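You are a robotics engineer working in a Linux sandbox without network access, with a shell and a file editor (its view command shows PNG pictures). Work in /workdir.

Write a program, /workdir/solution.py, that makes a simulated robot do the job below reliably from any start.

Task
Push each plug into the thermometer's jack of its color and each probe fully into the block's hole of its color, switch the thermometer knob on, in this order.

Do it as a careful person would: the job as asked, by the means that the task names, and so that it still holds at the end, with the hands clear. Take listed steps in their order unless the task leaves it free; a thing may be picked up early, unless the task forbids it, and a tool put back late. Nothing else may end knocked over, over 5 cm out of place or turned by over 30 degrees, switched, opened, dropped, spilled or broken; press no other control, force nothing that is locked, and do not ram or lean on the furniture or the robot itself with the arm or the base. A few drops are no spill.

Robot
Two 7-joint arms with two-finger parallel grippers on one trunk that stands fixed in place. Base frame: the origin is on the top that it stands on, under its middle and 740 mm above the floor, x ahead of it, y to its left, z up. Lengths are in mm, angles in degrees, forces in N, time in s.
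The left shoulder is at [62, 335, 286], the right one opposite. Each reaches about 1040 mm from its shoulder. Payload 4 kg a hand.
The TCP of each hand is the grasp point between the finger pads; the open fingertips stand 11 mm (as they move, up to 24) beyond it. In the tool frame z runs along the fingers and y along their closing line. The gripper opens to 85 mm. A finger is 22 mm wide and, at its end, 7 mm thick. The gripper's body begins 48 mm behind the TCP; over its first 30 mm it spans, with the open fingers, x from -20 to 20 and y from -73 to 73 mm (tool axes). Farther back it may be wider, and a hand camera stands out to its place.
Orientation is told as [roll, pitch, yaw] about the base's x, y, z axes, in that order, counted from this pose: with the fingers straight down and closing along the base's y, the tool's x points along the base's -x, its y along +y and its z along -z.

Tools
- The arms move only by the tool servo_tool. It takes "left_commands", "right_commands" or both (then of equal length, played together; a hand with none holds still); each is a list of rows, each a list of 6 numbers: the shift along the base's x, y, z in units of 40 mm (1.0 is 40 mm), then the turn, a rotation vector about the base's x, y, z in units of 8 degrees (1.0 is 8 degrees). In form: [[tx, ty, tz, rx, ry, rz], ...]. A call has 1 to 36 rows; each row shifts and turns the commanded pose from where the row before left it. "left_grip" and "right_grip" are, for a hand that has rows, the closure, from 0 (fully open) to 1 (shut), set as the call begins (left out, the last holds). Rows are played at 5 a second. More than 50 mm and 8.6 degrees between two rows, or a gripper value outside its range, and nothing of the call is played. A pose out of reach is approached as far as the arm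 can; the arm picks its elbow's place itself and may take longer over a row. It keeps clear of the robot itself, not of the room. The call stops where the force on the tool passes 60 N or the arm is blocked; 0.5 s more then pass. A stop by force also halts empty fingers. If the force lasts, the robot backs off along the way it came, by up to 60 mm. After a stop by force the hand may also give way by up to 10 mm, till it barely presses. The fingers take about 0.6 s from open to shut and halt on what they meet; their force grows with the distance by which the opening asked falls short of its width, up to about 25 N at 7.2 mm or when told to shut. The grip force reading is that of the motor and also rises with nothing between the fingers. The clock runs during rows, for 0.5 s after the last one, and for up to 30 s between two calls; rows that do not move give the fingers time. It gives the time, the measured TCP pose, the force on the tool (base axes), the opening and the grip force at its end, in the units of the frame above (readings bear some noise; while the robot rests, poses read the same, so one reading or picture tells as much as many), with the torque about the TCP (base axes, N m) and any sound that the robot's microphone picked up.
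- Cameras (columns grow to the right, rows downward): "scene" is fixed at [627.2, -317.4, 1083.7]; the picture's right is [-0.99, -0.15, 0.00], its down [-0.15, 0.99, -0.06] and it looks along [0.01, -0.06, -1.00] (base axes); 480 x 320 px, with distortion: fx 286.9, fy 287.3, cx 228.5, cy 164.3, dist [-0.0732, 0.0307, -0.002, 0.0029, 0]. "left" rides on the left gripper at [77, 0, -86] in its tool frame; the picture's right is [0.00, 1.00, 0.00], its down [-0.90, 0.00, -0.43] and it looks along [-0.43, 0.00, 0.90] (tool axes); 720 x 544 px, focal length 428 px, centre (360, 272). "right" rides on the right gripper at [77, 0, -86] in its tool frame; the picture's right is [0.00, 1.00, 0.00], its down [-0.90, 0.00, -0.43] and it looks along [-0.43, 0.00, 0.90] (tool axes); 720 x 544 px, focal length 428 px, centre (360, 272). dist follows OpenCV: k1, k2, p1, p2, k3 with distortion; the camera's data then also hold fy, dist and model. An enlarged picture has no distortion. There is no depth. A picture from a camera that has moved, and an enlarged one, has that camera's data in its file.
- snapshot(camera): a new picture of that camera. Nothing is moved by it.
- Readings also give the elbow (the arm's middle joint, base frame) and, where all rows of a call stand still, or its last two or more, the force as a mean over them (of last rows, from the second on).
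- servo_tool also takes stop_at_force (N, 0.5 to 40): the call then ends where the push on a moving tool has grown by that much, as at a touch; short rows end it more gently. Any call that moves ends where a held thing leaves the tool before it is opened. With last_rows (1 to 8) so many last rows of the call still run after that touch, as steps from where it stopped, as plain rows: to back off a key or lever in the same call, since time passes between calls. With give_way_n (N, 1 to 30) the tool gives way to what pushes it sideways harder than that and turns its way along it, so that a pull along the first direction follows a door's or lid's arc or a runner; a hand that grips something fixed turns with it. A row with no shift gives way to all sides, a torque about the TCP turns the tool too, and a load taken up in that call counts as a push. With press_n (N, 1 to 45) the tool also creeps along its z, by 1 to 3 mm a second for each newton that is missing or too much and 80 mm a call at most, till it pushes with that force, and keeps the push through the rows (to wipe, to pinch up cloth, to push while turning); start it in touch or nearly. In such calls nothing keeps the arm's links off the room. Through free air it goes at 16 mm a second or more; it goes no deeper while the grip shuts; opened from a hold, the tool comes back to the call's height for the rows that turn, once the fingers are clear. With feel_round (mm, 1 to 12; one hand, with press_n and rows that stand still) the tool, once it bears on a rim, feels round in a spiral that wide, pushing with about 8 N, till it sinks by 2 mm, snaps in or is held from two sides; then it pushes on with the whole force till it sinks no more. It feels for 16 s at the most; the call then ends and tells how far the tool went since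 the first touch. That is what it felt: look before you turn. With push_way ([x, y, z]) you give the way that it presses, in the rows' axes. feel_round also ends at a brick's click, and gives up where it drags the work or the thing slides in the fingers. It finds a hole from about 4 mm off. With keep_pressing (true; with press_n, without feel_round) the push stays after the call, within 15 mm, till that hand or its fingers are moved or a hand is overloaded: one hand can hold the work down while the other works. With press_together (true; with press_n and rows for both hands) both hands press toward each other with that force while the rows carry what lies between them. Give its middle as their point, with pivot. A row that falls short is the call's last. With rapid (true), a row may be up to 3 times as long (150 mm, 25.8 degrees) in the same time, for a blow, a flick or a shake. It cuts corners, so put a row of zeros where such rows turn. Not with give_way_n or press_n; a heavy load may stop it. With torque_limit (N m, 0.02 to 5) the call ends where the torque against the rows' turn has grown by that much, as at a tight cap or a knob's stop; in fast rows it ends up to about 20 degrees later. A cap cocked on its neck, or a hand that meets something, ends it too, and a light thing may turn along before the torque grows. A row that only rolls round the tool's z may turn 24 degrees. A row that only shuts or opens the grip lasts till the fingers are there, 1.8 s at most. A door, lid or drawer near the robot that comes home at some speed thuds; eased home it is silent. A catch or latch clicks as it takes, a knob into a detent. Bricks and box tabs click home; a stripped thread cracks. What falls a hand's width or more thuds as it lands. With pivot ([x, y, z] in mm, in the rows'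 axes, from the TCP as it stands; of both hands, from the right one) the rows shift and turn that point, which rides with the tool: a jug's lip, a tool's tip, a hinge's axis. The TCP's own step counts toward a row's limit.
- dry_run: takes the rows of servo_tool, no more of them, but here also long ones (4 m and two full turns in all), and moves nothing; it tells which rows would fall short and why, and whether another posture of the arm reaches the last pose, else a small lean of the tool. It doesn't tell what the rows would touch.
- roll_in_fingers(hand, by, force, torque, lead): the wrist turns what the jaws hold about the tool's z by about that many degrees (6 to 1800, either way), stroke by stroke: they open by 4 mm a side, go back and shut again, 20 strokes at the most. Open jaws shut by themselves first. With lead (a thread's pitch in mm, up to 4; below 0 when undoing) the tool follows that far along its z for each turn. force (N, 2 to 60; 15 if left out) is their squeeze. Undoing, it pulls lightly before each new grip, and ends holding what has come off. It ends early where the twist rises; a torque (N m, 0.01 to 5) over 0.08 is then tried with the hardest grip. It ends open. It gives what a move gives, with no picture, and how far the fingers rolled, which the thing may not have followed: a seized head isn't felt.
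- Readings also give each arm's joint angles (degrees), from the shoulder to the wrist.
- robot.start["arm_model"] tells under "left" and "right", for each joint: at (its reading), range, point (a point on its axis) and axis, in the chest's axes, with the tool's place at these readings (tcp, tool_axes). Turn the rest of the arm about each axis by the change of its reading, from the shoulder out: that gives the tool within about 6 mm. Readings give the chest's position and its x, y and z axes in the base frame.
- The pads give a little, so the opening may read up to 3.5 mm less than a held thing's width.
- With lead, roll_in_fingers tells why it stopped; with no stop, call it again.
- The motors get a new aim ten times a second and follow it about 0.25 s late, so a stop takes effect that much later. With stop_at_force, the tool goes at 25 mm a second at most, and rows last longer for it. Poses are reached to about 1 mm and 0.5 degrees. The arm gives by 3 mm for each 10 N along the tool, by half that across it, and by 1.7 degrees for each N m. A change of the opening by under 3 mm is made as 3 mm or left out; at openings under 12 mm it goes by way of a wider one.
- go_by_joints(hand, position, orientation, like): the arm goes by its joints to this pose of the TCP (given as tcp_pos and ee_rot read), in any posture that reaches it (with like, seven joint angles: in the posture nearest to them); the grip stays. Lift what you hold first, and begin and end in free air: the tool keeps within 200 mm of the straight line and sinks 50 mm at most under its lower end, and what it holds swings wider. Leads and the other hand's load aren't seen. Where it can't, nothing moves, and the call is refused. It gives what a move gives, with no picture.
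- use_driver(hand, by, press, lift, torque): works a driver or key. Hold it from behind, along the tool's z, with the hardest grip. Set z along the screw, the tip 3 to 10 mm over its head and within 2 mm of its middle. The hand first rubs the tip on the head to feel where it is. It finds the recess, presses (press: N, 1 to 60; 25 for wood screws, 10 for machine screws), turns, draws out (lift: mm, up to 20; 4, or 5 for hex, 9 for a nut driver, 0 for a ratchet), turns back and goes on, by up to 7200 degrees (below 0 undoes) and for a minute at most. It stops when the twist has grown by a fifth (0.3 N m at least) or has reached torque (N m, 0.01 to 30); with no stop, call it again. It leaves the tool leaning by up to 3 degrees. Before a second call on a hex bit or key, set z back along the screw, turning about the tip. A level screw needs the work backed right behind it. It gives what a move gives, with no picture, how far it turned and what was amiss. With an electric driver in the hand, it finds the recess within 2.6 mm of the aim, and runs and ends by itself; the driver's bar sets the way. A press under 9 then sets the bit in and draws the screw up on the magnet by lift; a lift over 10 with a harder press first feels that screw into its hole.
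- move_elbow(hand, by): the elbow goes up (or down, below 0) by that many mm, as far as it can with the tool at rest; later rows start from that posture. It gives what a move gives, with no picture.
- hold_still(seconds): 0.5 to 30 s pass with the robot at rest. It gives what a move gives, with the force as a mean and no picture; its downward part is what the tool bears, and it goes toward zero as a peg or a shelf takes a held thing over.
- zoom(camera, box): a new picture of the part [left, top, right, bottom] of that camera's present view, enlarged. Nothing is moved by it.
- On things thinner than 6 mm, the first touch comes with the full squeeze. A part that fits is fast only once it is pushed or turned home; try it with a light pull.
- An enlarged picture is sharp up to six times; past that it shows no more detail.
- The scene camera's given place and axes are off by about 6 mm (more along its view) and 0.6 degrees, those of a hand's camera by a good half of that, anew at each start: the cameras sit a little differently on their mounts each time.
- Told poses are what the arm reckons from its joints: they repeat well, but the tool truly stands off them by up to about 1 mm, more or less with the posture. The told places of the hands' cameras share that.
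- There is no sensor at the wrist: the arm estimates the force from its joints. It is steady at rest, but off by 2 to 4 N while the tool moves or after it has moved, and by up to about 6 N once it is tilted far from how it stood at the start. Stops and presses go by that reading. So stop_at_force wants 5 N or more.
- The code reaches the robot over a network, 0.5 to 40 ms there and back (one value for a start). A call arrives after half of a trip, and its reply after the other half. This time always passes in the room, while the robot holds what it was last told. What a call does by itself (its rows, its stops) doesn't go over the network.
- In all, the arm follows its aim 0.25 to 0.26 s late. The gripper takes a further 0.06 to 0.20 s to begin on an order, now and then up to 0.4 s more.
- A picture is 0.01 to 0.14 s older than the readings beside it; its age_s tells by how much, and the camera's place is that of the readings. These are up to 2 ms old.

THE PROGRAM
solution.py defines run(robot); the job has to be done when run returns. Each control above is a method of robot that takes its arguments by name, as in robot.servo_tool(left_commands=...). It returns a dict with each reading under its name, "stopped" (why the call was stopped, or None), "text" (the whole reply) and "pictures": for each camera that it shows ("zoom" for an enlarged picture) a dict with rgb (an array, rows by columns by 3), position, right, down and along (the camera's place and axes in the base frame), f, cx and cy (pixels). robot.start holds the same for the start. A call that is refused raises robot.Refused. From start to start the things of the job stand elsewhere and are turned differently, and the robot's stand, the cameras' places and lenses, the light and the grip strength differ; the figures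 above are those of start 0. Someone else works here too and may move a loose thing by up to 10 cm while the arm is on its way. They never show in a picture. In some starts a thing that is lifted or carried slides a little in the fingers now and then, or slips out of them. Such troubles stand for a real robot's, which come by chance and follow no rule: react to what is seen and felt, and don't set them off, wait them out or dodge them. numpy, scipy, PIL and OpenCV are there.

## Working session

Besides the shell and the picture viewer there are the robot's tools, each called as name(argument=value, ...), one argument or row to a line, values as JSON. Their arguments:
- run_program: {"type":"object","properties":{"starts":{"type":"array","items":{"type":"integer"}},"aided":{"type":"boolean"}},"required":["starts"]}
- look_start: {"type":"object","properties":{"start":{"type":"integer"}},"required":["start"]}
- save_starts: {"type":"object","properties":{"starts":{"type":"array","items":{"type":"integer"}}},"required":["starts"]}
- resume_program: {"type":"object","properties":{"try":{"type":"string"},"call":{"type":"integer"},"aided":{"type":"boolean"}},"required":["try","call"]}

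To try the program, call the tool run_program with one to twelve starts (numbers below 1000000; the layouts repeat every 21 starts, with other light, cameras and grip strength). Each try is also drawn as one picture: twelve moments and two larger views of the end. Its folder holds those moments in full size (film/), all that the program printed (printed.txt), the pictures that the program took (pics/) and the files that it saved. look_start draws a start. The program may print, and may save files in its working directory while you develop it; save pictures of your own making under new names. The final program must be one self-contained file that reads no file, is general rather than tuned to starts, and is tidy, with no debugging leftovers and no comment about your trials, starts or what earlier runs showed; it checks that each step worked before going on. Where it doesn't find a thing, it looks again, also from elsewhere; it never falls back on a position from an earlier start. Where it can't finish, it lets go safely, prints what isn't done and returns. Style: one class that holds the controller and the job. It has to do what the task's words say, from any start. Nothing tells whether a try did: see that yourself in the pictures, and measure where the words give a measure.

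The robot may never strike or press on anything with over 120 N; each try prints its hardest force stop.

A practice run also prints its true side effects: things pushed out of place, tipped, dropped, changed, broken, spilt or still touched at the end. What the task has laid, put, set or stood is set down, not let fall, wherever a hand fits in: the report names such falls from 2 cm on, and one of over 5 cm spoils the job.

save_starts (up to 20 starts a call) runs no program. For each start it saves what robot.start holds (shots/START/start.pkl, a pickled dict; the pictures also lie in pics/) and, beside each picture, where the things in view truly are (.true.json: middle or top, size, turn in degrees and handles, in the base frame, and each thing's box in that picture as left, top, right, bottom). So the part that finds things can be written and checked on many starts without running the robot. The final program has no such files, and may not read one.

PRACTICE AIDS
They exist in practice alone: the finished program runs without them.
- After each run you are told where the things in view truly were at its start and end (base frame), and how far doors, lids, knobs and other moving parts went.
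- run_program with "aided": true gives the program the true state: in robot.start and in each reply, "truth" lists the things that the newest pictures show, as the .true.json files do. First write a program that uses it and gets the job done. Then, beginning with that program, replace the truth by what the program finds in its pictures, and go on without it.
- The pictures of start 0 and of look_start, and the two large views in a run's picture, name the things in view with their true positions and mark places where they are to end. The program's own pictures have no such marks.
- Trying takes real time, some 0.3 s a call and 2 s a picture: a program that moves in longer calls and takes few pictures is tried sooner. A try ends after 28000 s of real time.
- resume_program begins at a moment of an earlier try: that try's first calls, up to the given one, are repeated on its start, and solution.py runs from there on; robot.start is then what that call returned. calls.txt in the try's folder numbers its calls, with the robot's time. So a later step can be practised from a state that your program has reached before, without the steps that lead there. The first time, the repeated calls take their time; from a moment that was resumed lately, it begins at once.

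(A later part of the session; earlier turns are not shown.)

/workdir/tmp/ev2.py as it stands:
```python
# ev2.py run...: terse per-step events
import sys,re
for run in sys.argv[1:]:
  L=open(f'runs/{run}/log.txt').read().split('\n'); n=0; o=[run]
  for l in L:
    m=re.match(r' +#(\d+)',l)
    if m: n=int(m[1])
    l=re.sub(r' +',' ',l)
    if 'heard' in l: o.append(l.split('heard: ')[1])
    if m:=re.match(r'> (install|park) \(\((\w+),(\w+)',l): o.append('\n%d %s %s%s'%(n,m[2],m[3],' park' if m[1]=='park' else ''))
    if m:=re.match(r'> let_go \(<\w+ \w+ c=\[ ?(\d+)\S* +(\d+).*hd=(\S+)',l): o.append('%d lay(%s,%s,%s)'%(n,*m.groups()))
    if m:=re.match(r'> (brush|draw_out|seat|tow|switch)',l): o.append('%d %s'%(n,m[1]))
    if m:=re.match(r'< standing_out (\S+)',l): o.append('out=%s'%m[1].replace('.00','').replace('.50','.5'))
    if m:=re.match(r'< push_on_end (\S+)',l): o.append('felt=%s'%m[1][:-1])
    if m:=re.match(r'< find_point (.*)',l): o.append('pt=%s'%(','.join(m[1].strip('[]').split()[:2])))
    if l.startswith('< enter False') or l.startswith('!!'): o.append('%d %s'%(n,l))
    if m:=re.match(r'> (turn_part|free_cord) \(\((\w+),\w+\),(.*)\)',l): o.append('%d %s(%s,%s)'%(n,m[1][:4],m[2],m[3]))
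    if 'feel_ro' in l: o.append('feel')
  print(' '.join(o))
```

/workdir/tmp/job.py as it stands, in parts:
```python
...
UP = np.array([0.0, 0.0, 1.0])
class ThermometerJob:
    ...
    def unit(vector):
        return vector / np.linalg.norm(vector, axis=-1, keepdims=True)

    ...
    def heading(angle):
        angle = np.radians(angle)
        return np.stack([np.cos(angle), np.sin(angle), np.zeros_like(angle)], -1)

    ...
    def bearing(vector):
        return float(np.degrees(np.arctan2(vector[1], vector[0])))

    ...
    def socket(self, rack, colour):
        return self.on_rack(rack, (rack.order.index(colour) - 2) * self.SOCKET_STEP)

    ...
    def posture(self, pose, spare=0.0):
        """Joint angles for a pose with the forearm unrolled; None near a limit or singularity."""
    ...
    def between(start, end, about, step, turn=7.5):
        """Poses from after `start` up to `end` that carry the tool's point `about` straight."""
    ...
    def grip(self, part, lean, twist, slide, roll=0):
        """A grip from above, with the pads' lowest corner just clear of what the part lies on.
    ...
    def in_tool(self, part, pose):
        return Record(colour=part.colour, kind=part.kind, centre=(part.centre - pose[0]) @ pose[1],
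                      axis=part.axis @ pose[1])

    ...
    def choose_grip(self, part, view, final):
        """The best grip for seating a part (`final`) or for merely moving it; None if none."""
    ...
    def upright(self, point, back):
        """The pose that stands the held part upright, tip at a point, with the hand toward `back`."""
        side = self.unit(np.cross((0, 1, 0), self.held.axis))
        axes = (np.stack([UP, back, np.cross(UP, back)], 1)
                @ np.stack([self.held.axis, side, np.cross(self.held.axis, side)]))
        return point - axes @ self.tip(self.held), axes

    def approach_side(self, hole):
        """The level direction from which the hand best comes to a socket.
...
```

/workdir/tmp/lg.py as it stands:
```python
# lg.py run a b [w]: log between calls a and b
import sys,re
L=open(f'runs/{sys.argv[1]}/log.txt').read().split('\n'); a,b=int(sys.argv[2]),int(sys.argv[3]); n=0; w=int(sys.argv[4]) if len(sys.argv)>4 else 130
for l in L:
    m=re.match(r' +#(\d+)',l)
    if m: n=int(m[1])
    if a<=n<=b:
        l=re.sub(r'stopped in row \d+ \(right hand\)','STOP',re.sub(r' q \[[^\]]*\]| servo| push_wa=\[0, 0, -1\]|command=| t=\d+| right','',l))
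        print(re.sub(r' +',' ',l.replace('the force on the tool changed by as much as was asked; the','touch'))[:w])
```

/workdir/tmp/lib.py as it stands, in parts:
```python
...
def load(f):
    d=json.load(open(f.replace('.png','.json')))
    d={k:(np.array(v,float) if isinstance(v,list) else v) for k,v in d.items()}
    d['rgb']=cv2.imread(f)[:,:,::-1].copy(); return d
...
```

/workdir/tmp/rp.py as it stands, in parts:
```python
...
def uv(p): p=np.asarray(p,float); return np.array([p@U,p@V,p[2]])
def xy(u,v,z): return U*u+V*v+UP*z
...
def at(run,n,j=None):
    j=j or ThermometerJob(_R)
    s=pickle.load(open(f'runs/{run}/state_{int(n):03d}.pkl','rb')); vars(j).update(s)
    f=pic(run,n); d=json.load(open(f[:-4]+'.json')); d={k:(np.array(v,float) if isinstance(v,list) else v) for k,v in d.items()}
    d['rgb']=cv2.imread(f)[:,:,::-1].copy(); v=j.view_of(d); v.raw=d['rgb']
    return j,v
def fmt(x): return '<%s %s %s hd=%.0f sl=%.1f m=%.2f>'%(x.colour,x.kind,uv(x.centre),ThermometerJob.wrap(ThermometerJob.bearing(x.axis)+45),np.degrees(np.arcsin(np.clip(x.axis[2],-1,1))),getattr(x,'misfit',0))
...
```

```bash
cd /workdir && export PYTHONPATH=$PYTHONPATH:tmp && python3 tmp/lg.py 032_start3 560 600 120 | grep -v -E '^loose|truth' | head -70; grep -E '#5[3-9][0-9] (snap|zoom)' runs/032_start4/log.txt | tr '\n' ' '; cat tmp/pv.py
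```

```text
 #560 7 press_n=16.1 [667.8 290.1 116.5] F [0.4 1. 6.3] w 13.7 
 #561 6 press_n=16.1 [667.7 290.1 107.6] F [-0.3 -3. 10.1] w 13.7 
 #562 7 press_n=16.1 [668.1 289.1 106.2] F [ 1.4 0.7 14.9] w 13.7 
 #563 7 press_n=16.1 [666.8 289.3 105.7] F [ 1.9 1.1 15.5] w 13.7 
 #564 7 press_n=16.1 [667.2 289.3 104.7] F [ 0.8 2. 15.5] w 13.7 
 #565 7 press_n=16.1 [667.2 288.8 104.1] F [ 0.6 2.4 15.9] w 13.7 
 #566 8 press_n=16.1 [667.7 289.6 104.9] F [-0.8 0.6 15.9] w 13.7 
 #567 6 press_n=4 [667.1 289.3 105.3] F [1. 3.1 5.9] w 13.7 
 #568 snapshot
< standing_out 4.50
 #569 3 grip=0.68 [666.6 288.9 103.4] F [-0.2 3. 3.1] w 27.7 
 #570 1 [666.7 287.6 112.6] F [0.8 2. 0.4] w 27.4 
 #571 3 [654.8 252. 137.3] F [0.4 1.3 0.6] w 27.4 
> push_on_end ((yellow,probe),20)
 #572 8 [680.3 245.6 156.2] F [0.5 1.8 1. ] w 27.4 
 #573 snapshot
< standing_out 2.00
 #574 1 grip=0.88 [679.8 255.8 141.2] F [1.2 0.9 0.4] w 10.4 
 #575 3 [676.8 289.4 140.7] F [ 2.1 -0.6 0. ] w 10.4 
 #576 2 [675.6 290.9 140.6] F [ 1.9 -0.1 0.3] w 10.4 
 #577 2 [675.9 290. 140.9] F [1.2 0.5 0.9] w 10.4 
 #578 6 stop_at=6 [675.8 290.1 137.3] F [1.6 1.5 2.1] w 10.4 STOP: touch 
 #579 12 press_n=20 [675.7 290.1 135.4] F [ 0.2 0.8 17.6] w 10.4 
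 #580 6 press_n=4 [675.5 290.3 136.5] F [0.6 2. 7.4] w 10.4 
 #581 1 [675.4 290.1 139.4] F [ 1.2 1.9 -0.8] w 10.4 
 #582 3 grip=0.68 [676.8 290. 139.1] F [ 2.7 2.3 -2. ] w 27.4 
 #583 3 [679.7 245.6 157. ] F [ 0.5 1.2 -3.6] w 27.4 
< push_on_end 2.42
> push_on_end ((yellow,probe),25)
 #584 4 [680.8 245.8 156.9] F [-0.2 0.8 -0.4] w 27.7 
 #585 snapshot
< standing_out None
!! push_on_end it did not stay in its socket
> install ((yellow,probe))
> clear_socket ((yellow,probe))
 #586 3 grip=0.0 [681.2 245.9 156.5] F [ 1.8 1.5 -1.9] w 85.0 
 #587 14 [674.4 255.7 217.3] F [ 0.1 1.8 -0.6] w 85.3 
 #588 snapshot
< cord_near purple
> turn_part ((purple,probe),80)
 #589 3 grip=0.65 [674.4 255.6 217.2] F [ 0.2 1.8 -0.6] w 29.9 
 #590 8 [768.2 286.8 182.8] F [-1. -0.3 0.5] w 29.9 
 #591 3 [769.1 286.9 145.2] F [-1.2 0.9 0.3] w 29.9 
 #592 8 stop_at=6 [768.6 286.8 123. ] F [-0.9 -0.1 0.5] w 29.9 
 #593 4 grip=1.0 [768.1 286.6 123.1] F [-2.4 0.7 0.7] w 13.0 
 #594 11 [769.5 286.9 123. ] F [-0.8 0.4 -1.1] w 13.0 STOP: the held thing left the tool; the commanded pose is now the
 #595 3 grip=0.65 [769.5 286.8 123. ] F [-0.9 1. -1.2] w 29.9 
 #596 4 [768.6 286.9 202.9] F [-0.6 -0.6 -1.8] w 29.9 
 #597 3 grip=0.0 [768.8 286.8 202.9] F [-0.7 -0.4 -1.3] w 85.3 
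 #598 8 [647.6 201.7 217.3] F [0.3 1.1 0.8] w 85.3 
 #599 snapshot
< cord_near purple
> turn_part ((purple,probe),80)
 #600 3 grip=0.65 [647.6 201.9 217.2] F [0.3 1.1 0.8] w 29.5 
    #536 snapshot right     #538 snapshot right     #543 zoom right     #548 zoom right     #554 zoom right     #562 snapshot right     #564 snapshot right     #566 snapshot right     #578 snapshot right     #583 zoom right     #590 zoom right     #596 zoom right # pv.py run scale cols n1 n2 ... [crop=x0,y0,x1,y1]: montage of my pictures by my call number
import sys,glob,cv2,numpy as np,os
def pic(run,n):
    st=sorted(glob.glob(f'runs/{run}/state_*.pkl'),key=lambda s:int(s.split('_')[-1][:-4]))
    ps=sorted([p for p in glob.glob(f'runs/{run}/pics/*_right.png')+glob.glob(f'runs/{run}/pics/*_zoom.png') if not os.path.basename(p).startswith('000_')],key=lambda s:int(os.path.basename(s).split('_')[0]))
    k=max(i for i,s in enumerate(st) if int(s.split('_')[-1][:-4])<=int(n)); return ps[k-len(st)]
if __name__=='__main__':
    a=sys.argv[1:]; crop=[x for x in a if x.startswith('crop=')]; a=[x for x in a if x not in crop]
    run,scale,cols=a[0],float(a[1]),int(a[2]); ims=[]
    if os.path.exists('tmp/a.png'): os.remove('tmp/a.png')
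    for n in a[3:]:
        if ':' in n: run,n=n.split(':')
        im=cv2.imread(pic(run,n))
        if crop: x0,y0,x1,y1=map(int,crop[0][5:].split(',')); im=im[y0:y1,x0:x1]
        im=cv2.resize((255*(im/255.)**0.8).astype(np.uint8),None,fx=scale,fy=scale,interpolation=cv2.INTER_AREA if scale<1 else cv2.INTER_CUBIC)
        cv2.putText(im,f'{run[4:]}:{n}',(3,12),0,0.45,(0,255,255),1); ims.append(im)
    while len(ims)%cols: ims.append(ims[0]*0)
    cv2.imwrite('tmp/a.png',np.vstack([np.hstack(ims[i:i+cols]) for i in range(0,len(ims),cols)]))
```

```bash
cd /workdir && export PYTHONPATH=$PYTHONPATH:tmp && python3 tmp/pv.py 032_start3 0.55 4 518 529 568 573 585 588 599 610 032_start4:522 538 543 578 032_start6:508 553 573 721
```

```text
(no output)
```

View /workdir/tmp/a.png

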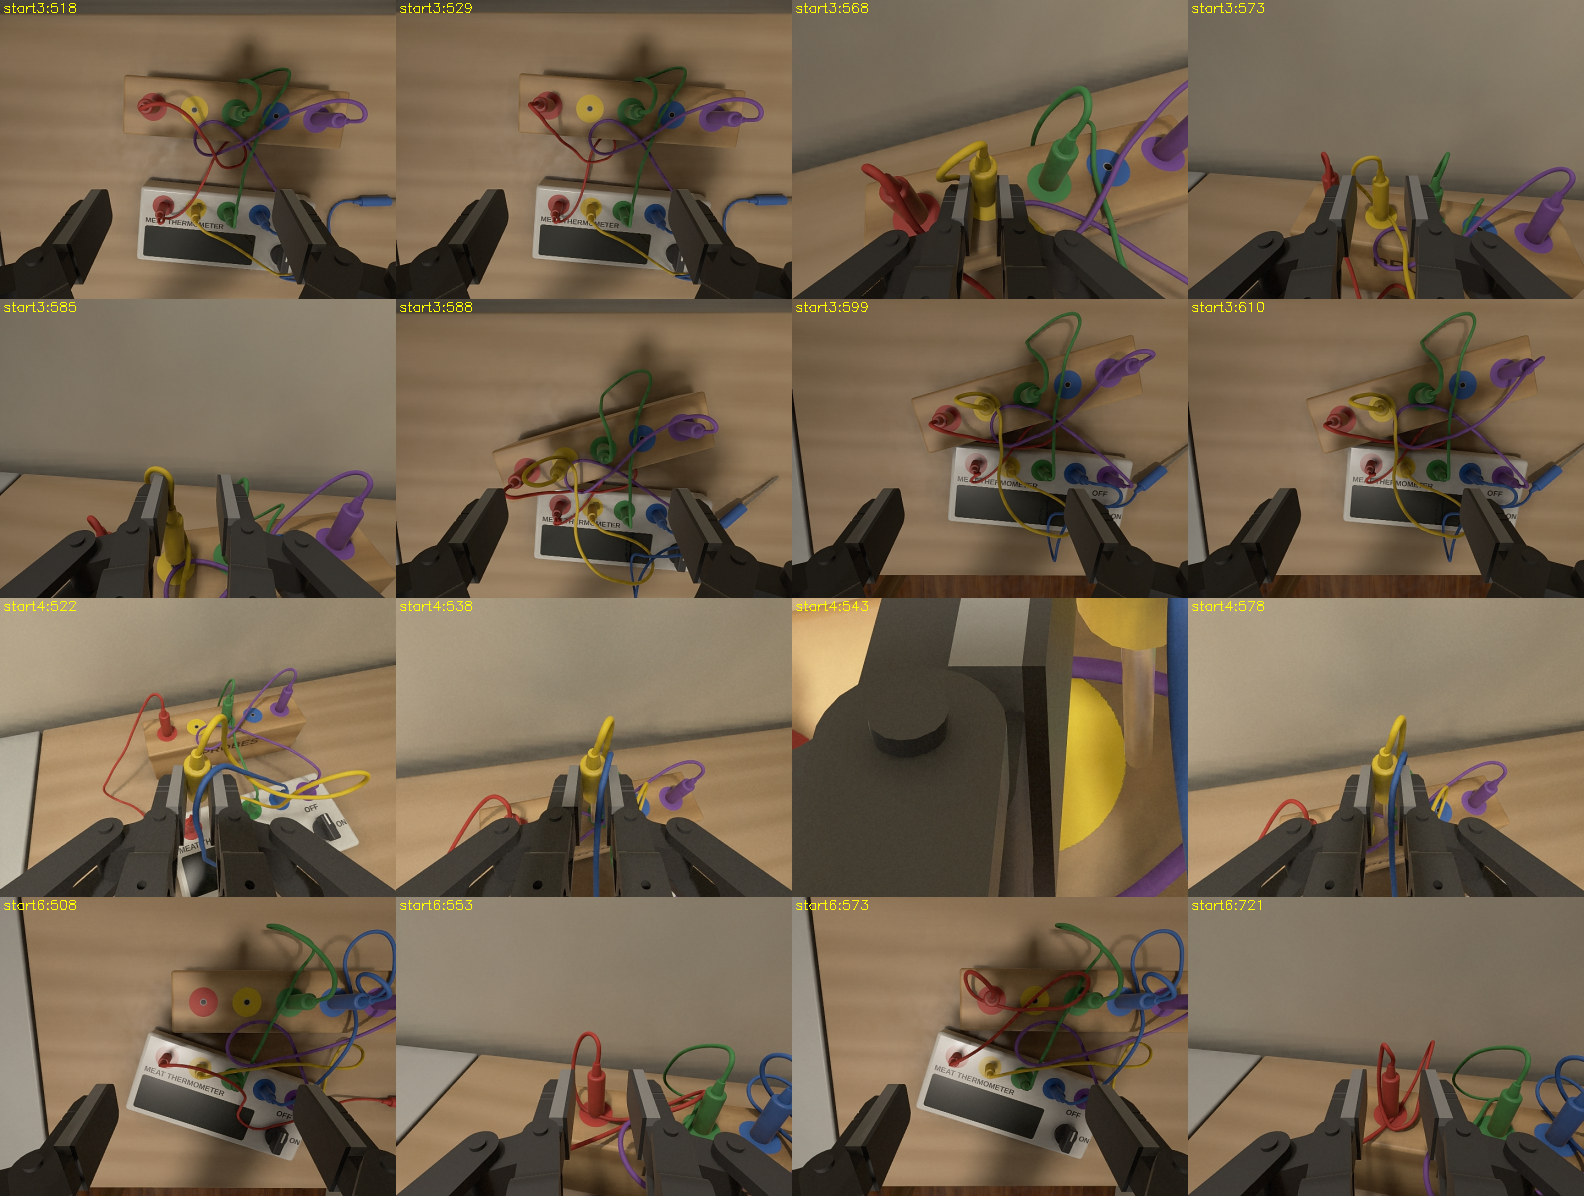

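```bash
cd /workdir && export PYTHONPATH=$PYTHONPATH:tmp && grep -A22 -m1 '#700 ' runs/032_start3/log.txt | cut -c1-170; cat > tmp/t72.py <<'E'
from rp import *
j,v=at('032_start3',702)
p=j.loose['blue','probe']; print(fmt(p))
g=j.choose_grip(p,v,True); print(g.lean,g.twist,g.slide,j.posture(g.pose))
j.held=j.in_tool(p,g.pose); j.tcp,j.axes=g.pose[0]+45*UP,g.pose[1]; j.opening=13.5
hole=j.socket(j.racks['probe'],'blue'); back=j.approach_side(hole); goal=j.upright(hole+55*UP+145*back,back); print(j.posture(goal))
for f in (0.2,0.4,0.6,0.8):
    ps=j.between((j.tcp+150*UP,j.axes),goal,np.zeros(3),20); q=ps[int(f*len(ps))]; print(f,j.posture(q),uv(q[1][:,2]*10),j.bearing(q[1][:,1]))
print(j.bearing(j.axes[:,1]),j.bearing(goal[1][:,1]))
E
python3 tmp/t72.py
```

```text
    #700 snapshot right
< hover <blue probe c=[866.5 162.   18.8] hd=-144 sl=14 m=0.08>
  truth [891.  179.6  14. ] hd 22.0 tilt 78 err [-0.9 -0.4 -2.2]
< choose_grip <grip 33 20 7 r0 cost 14>
> hover (<blue probe c=[866.5 162.   18.8] hd=-144 sl=14 m=0.08>,<view 697>,<grip 33 20 7 r0 cost 14>)
    #701 t=1207 servo command=3 grip=0.47 [867.3 164.1  79.5] q [-20  67 -21  36  20  78  -3] F [-0.5  0.4 -0.8] w 45.4 
    #702 t=1214 servo command=32 [860.5 155.4  94.8] q [ -24   52   -6   70  -14   44 -140] F [-0.4  0.4 -1.1] w 45.4 
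    #703 snapshot right
< hover <blue probe c=[867.5 162.4  18.9] hd=-144 sl=13 m=0.09>
  truth [891.  179.6  14. ] hd 22.0 tilt 78 err [ 0.   0.1 -2.1]
> pick (<blue probe c=[867.5 162.4  18.9] hd=-144 sl=13 m=0.09>,<grip 33 20 7 r0 cost -1>)
    #704 t=1215 servo command=3 grip=0.61 [860.6 155.6  95.3] q [ -24   52   -6   70  -14   44 -140] F [-0.5  0.4 -0.8] w 33.1 
    #705 t=1216 servo command=3 [862.7 155.4  57.4] q [ -24   55   -6   71  -15   40 -139] F [-0.4  0.9 -0.6] w 33.1 
    #706 t=1218 servo command=7 stop_at=6 [862.8 155.3  38.6] q [ -24   56   -6   71  -15   38 -138] F [-0.1  0.4  0.1] w 33.1 
    #707 t=1220 servo command=4 grip=1.0 [862.7 155.2  38.5] q [ -24   56   -6   71  -15   38 -138] F [-0.2  0.4  0.1] w 13.7 
    #708 t=1222 servo command=4 [862.5 156.3  83.5] q [ -23   53   -5   70  -15   43 -140] F [-0.   0.4 -0.4] w 13.7 
> seat ()
!! seat the hand does not get where it is sent
> lay_down ()
    #709 t=1256 servo command=21 [1020.1  136.8   53.9] q [ -31   67   -7   50  -20   37 -139] F [ 0.1 -0.7 -0.2] w 13.3 
> let_go (<blue probe c=[1027.9  146.9    7. ] hd=-135 sl=0>)
    #710 t=1259 servo command=12 stop_at=6 [1020.3  136.8   27. ] q [ -31   69   -8   50  -21   35 -137] F [-0.8  0.9  0.9] w 13.3 stopped in row 12 (right hand): the for
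    #711 t=1261 servo command=3 grip=0.67 [1020.4  136.9   27.1] q [ -31   69   -7   50  -21   36 -138] F [-0.6  1.6  0.7] w 28.4 Traceback (most recent call last):
  File "/workdir/tmp/t72.py", line 2, in <module>
    j,v=at('032_start3',702)
        ~~^^^^^^^^^^^^^^^^^^
  File "/workdir/tmp/rp.py", line 11, in at
    s=pickle.load(open(f'runs/{run}/state_{int(n):03d}.pkl','rb')); vars(j).update(s)
                  ~~~~^^^^^^^^^^^^^^^^^^^^^^^^^^^^^^^^^^^^^^^^^^^
FileNotFoundError: [Errno 2] No such file or directory: 'runs/032_start3/state_702.pkl'
```

```bash
cd /workdir && export PYTHONPATH=$PYTHONPATH:tmp && cat > tmp/t72.py <<'E'
from rp import *
j,v=at('032_start3',703)
p=Record(colour='blue',kind='probe',centre=xy(867.5,162.4,18.9),axis=j.unit(j.heading(-144-45)+0.23*UP))
g=j.grip(p,33,20,7); print(j.posture(g.pose))
g2=j.grip(p,33,0,7)
j.held=j.in_tool(p,g2.pose); j.tcp,j.axes=g.pose[0]+45*UP,g.pose[1]; j.opening=13.5
hole=j.socket(j.racks['probe'],'blue'); back=j.approach_side(hole); goal=j.upright(hole+55*UP+145*back,back); print(j.posture(goal))
for f in (0.2,0.4,0.6,0.8):
    ps=j.between((j.tcp+150*UP,j.axes),goal,np.zeros(3),20); q=ps[int(f*len(ps))]; print(f,j.posture(q),uv(q[1][:,2]*10),j.bearing(q[1][:,1]))
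print(j.bearing(j.axes[:,1]),j.bearing(goal[1][:,1]))
E
python3 tmp/t72.py
```

```text
[ -29.5   56.7  -17.4   72.5    0.    36.3 -148.5]
[-80.3  57.4 -73.9 101.4   0.   33.3  74.9]
0.2 None [-0.5  4.1 -9.1] 69.58772356879132
0.4 [-47.3  50.5 -43.6  60.7   0.   71.2 150.3] [-1.5  5.2 -8.4] 38.901828988994275
0.6 [-58.8  53.1 -56.2  71.5   0.   63.6 125.1] [-1.8  6.5 -7.4] 6.488063272951844
0.8 [-70.4  55.8 -66.8  85.8   0.   50.4 100.2] [-1.3  7.6 -6.3] -21.528561240226992
100.53005800083561 -44.705046406445135
```

```bash
cd /workdir && export PYTHONPATH=$PYTHONPATH:tmp && grep -E -A1 '^> sweep' runs/032_start7/log.txt | tail -3 | cut -c1-80; python3 tmp/lg.py 032_start7 582 610 60 | grep snap | tr '\n' ' '; python3 tmp/lg.py 032_start4 692 732 60 | grep snap| tr '\n' ' ';  python3 tmp/lg.py 032_start2 213 240 60 | grep snap| tr '\n' ' '; python3 tmp/pv.py 032_start7 1.3 3 588 592 598 032_start4:698 700 702 032_start2:219 223 229 crop=160,110,560,400
```

```text
--
> sweep (((blue,probe)))
    #779 t=1300 servo command=10 [617.4  90.1 346. ] q [-74  29 -83  92  16  65 
 #585 snapshot  #588 snapshot  #590 snapshot  #592 snapshot  #594 snapshot  #596 snapshot  #598 snapshot  #600 snapshot  #602 snapshot  #604 snapshot  #606 snapshot  #608 snapshot  #610 snapshot  #695 snapshot  #698 snapshot  #700 snapshot  #702 snapshot  #704 snapshot  #706 snapshot  #708 snapshot  #710 snapshot  #712 snapshot  #714 snapshot  #716 snapshot  #718 snapshot  #720 snapshot  #722 snapshot  #724 snapshot  #726 snapshot  #728 snapshot  #730 snapshot  #732 snapshot  #216 snapshot  #219 snapshot  #221 snapshot  #223 snapshot  #225 snapshot  #227 snapshot  #229 snapshot  #231 snapshot  #233 snapshot  #235 snapshot  #237 snapshot  #239 snapshot 
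```

View /workdir/tmp/a.png

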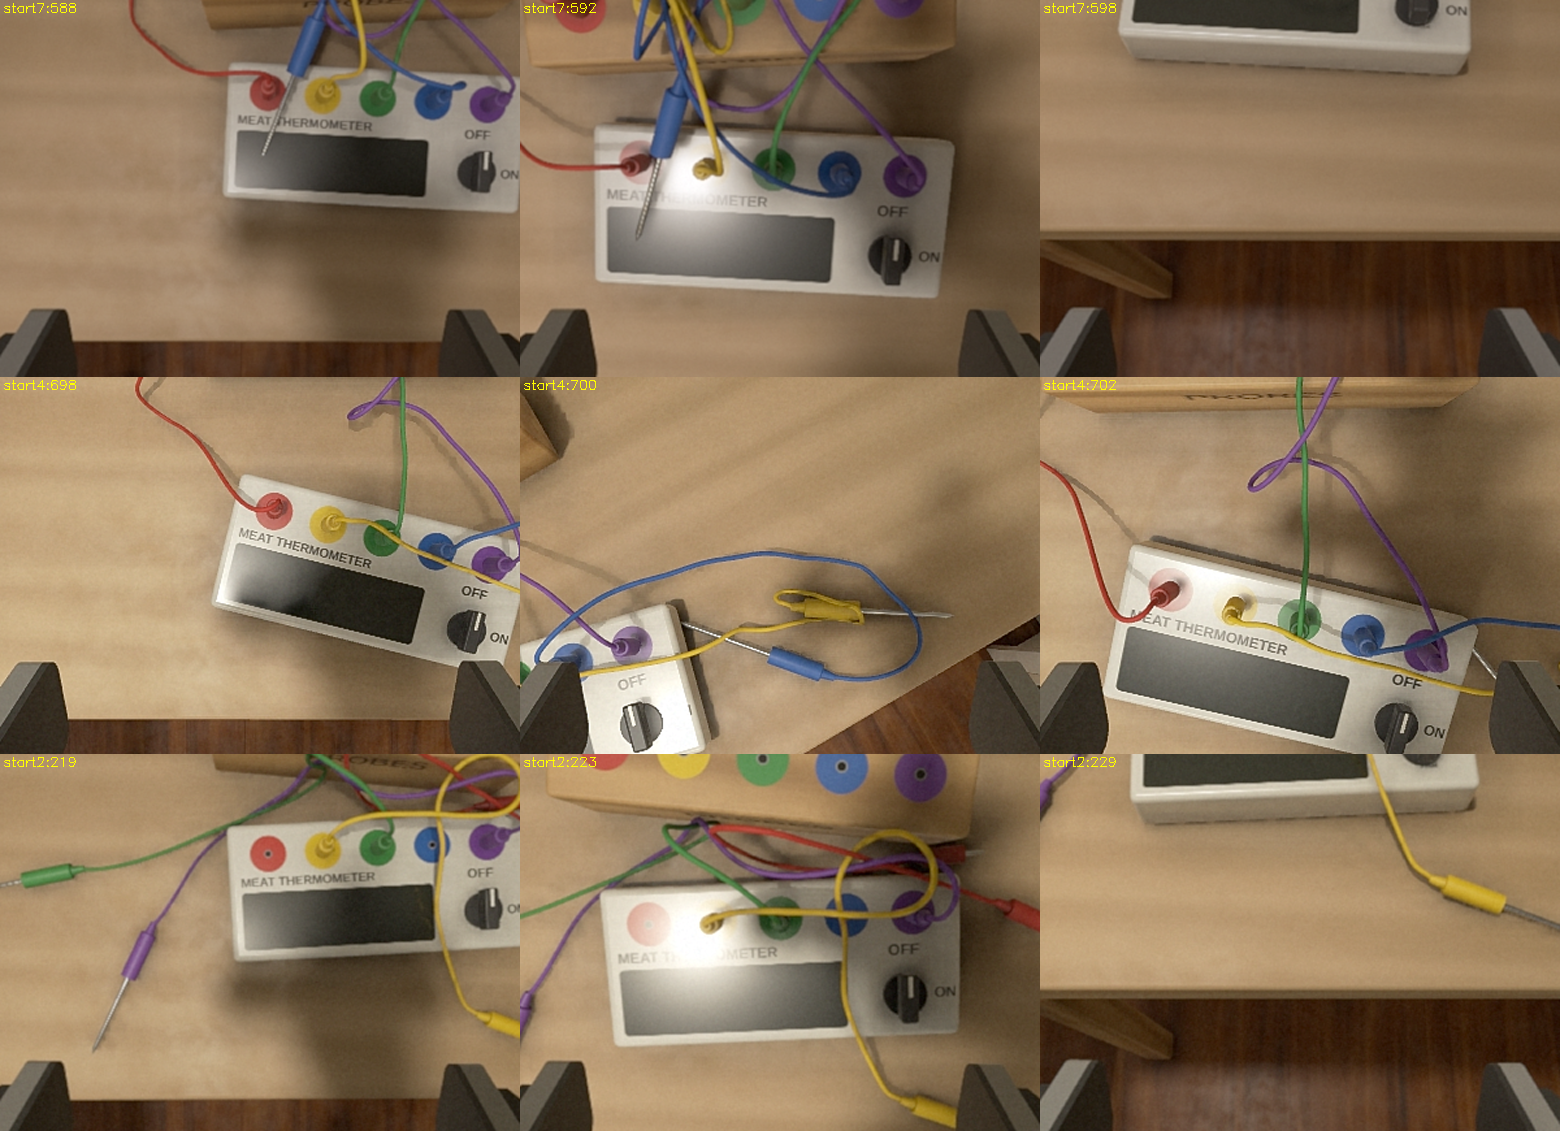

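```bash
cd /workdir && export PYTHONPATH=$PYTHONPATH:tmp && for s in 0 1 2 3 4 5 6 7 8 9; do python3 tmp/ev2.py 032_start$s | grep -E ' plug .*felt' | sed -E 's/^[0-9]+ (\w)\w+ plug.*seat//; s/ +/ /g' | tr '\n' '|'; echo; done; python3 - <<'E'
import pickle,glob
fs=sorted(glob.glob('/workdir/runs/032_start4/state_*.pkl'),key=lambda s:int(s.split('_')[-1][:-4]))
last=None
for f in fs:
    t=pickle.load(open(f,'rb'))['truth'].get('blue plug')
    if t and t['centre'][2]!=last: last=t['centre'][2]; print(f[-7:-4],last,t['tilt'],end='; ')
E
grep -h -o 'heard.*' runs/032_start*/log.txt | sort | uniq -c
```

```text
 snap out=0 felt=-1.9 | snap out=0.5 felt=-1.5 | snap out=-2 felt=-1.5 | snap out=-1 felt=-1.2 | snap out=0.5 felt=-1.0 |
 snap out=0.5 felt=-1.2 | snap out=1 felt=-1.0 | snap out=0.5 felt=-0.7 | snap out=-2 felt=-1.2 | snap out=1.5 felt=-1.1 |
 feel snap out=1.5 felt=-1.3 | snap out=-1.5 felt=-1.6 | snap out=0.5 felt=-0.9 | snap out=-0.5 felt=-0.9 |
 snap out=0 felt=-1.3 | snap out=0 felt=-1.2 | snap out=0 felt=-1.3 | snap out=-1.5 felt=-1.7 | snap out=-1.5 felt=-0.9 |
 snap out=0 felt=-1.2 | snap out=0.5 felt=-1.6 | snap out=0 felt=-1.5 | snap out=-0.5 felt=-1.1 | snap out=0 felt=-1.0 |
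 snap out=0 felt=-1.2 | snap out=1 felt=-0.3 | snap out=-0.5 felt=-1.4 | snap out=-1 felt=-1.1 | snap out=2 felt=-1.2 |
 snap out=1.5 felt=-1.4 | snap out=0 felt=-1.2 | snap out=1.5 felt=-1.2 | snap out=-1.5 felt=-1.7 | snap out=-1 felt=-1.2 |
 snap out=0.5 felt=-0.8 | snap out=0.5 felt=-1.2 | snap out=2 felt=-0.9 | snap out=-1.5 felt=-0.5 | snap out=-1 felt=-1.3 |
 snap out=-0.5 felt=-1.2 | snap out=-0.5 felt=-1.2 | snap out=0 felt=-1.1 | 249 brush feel snap out=-1 felt=-0.9 | feel snap out=-0.5 felt=-1.1 |
 snap out=1 felt=-1.7 | snap out=0.5 felt=-1.5 | feel snap out=-1 felt=-2.0 | snap out=-0.5 felt=-1.6 | snap out=-0.5 felt=-1.4 |
003 6.0 90; 297 115.0 1; 299 84.0 1; 313 46.0 1; 695 47.0 0;       5 heard: pop
     91 heard: snap
```

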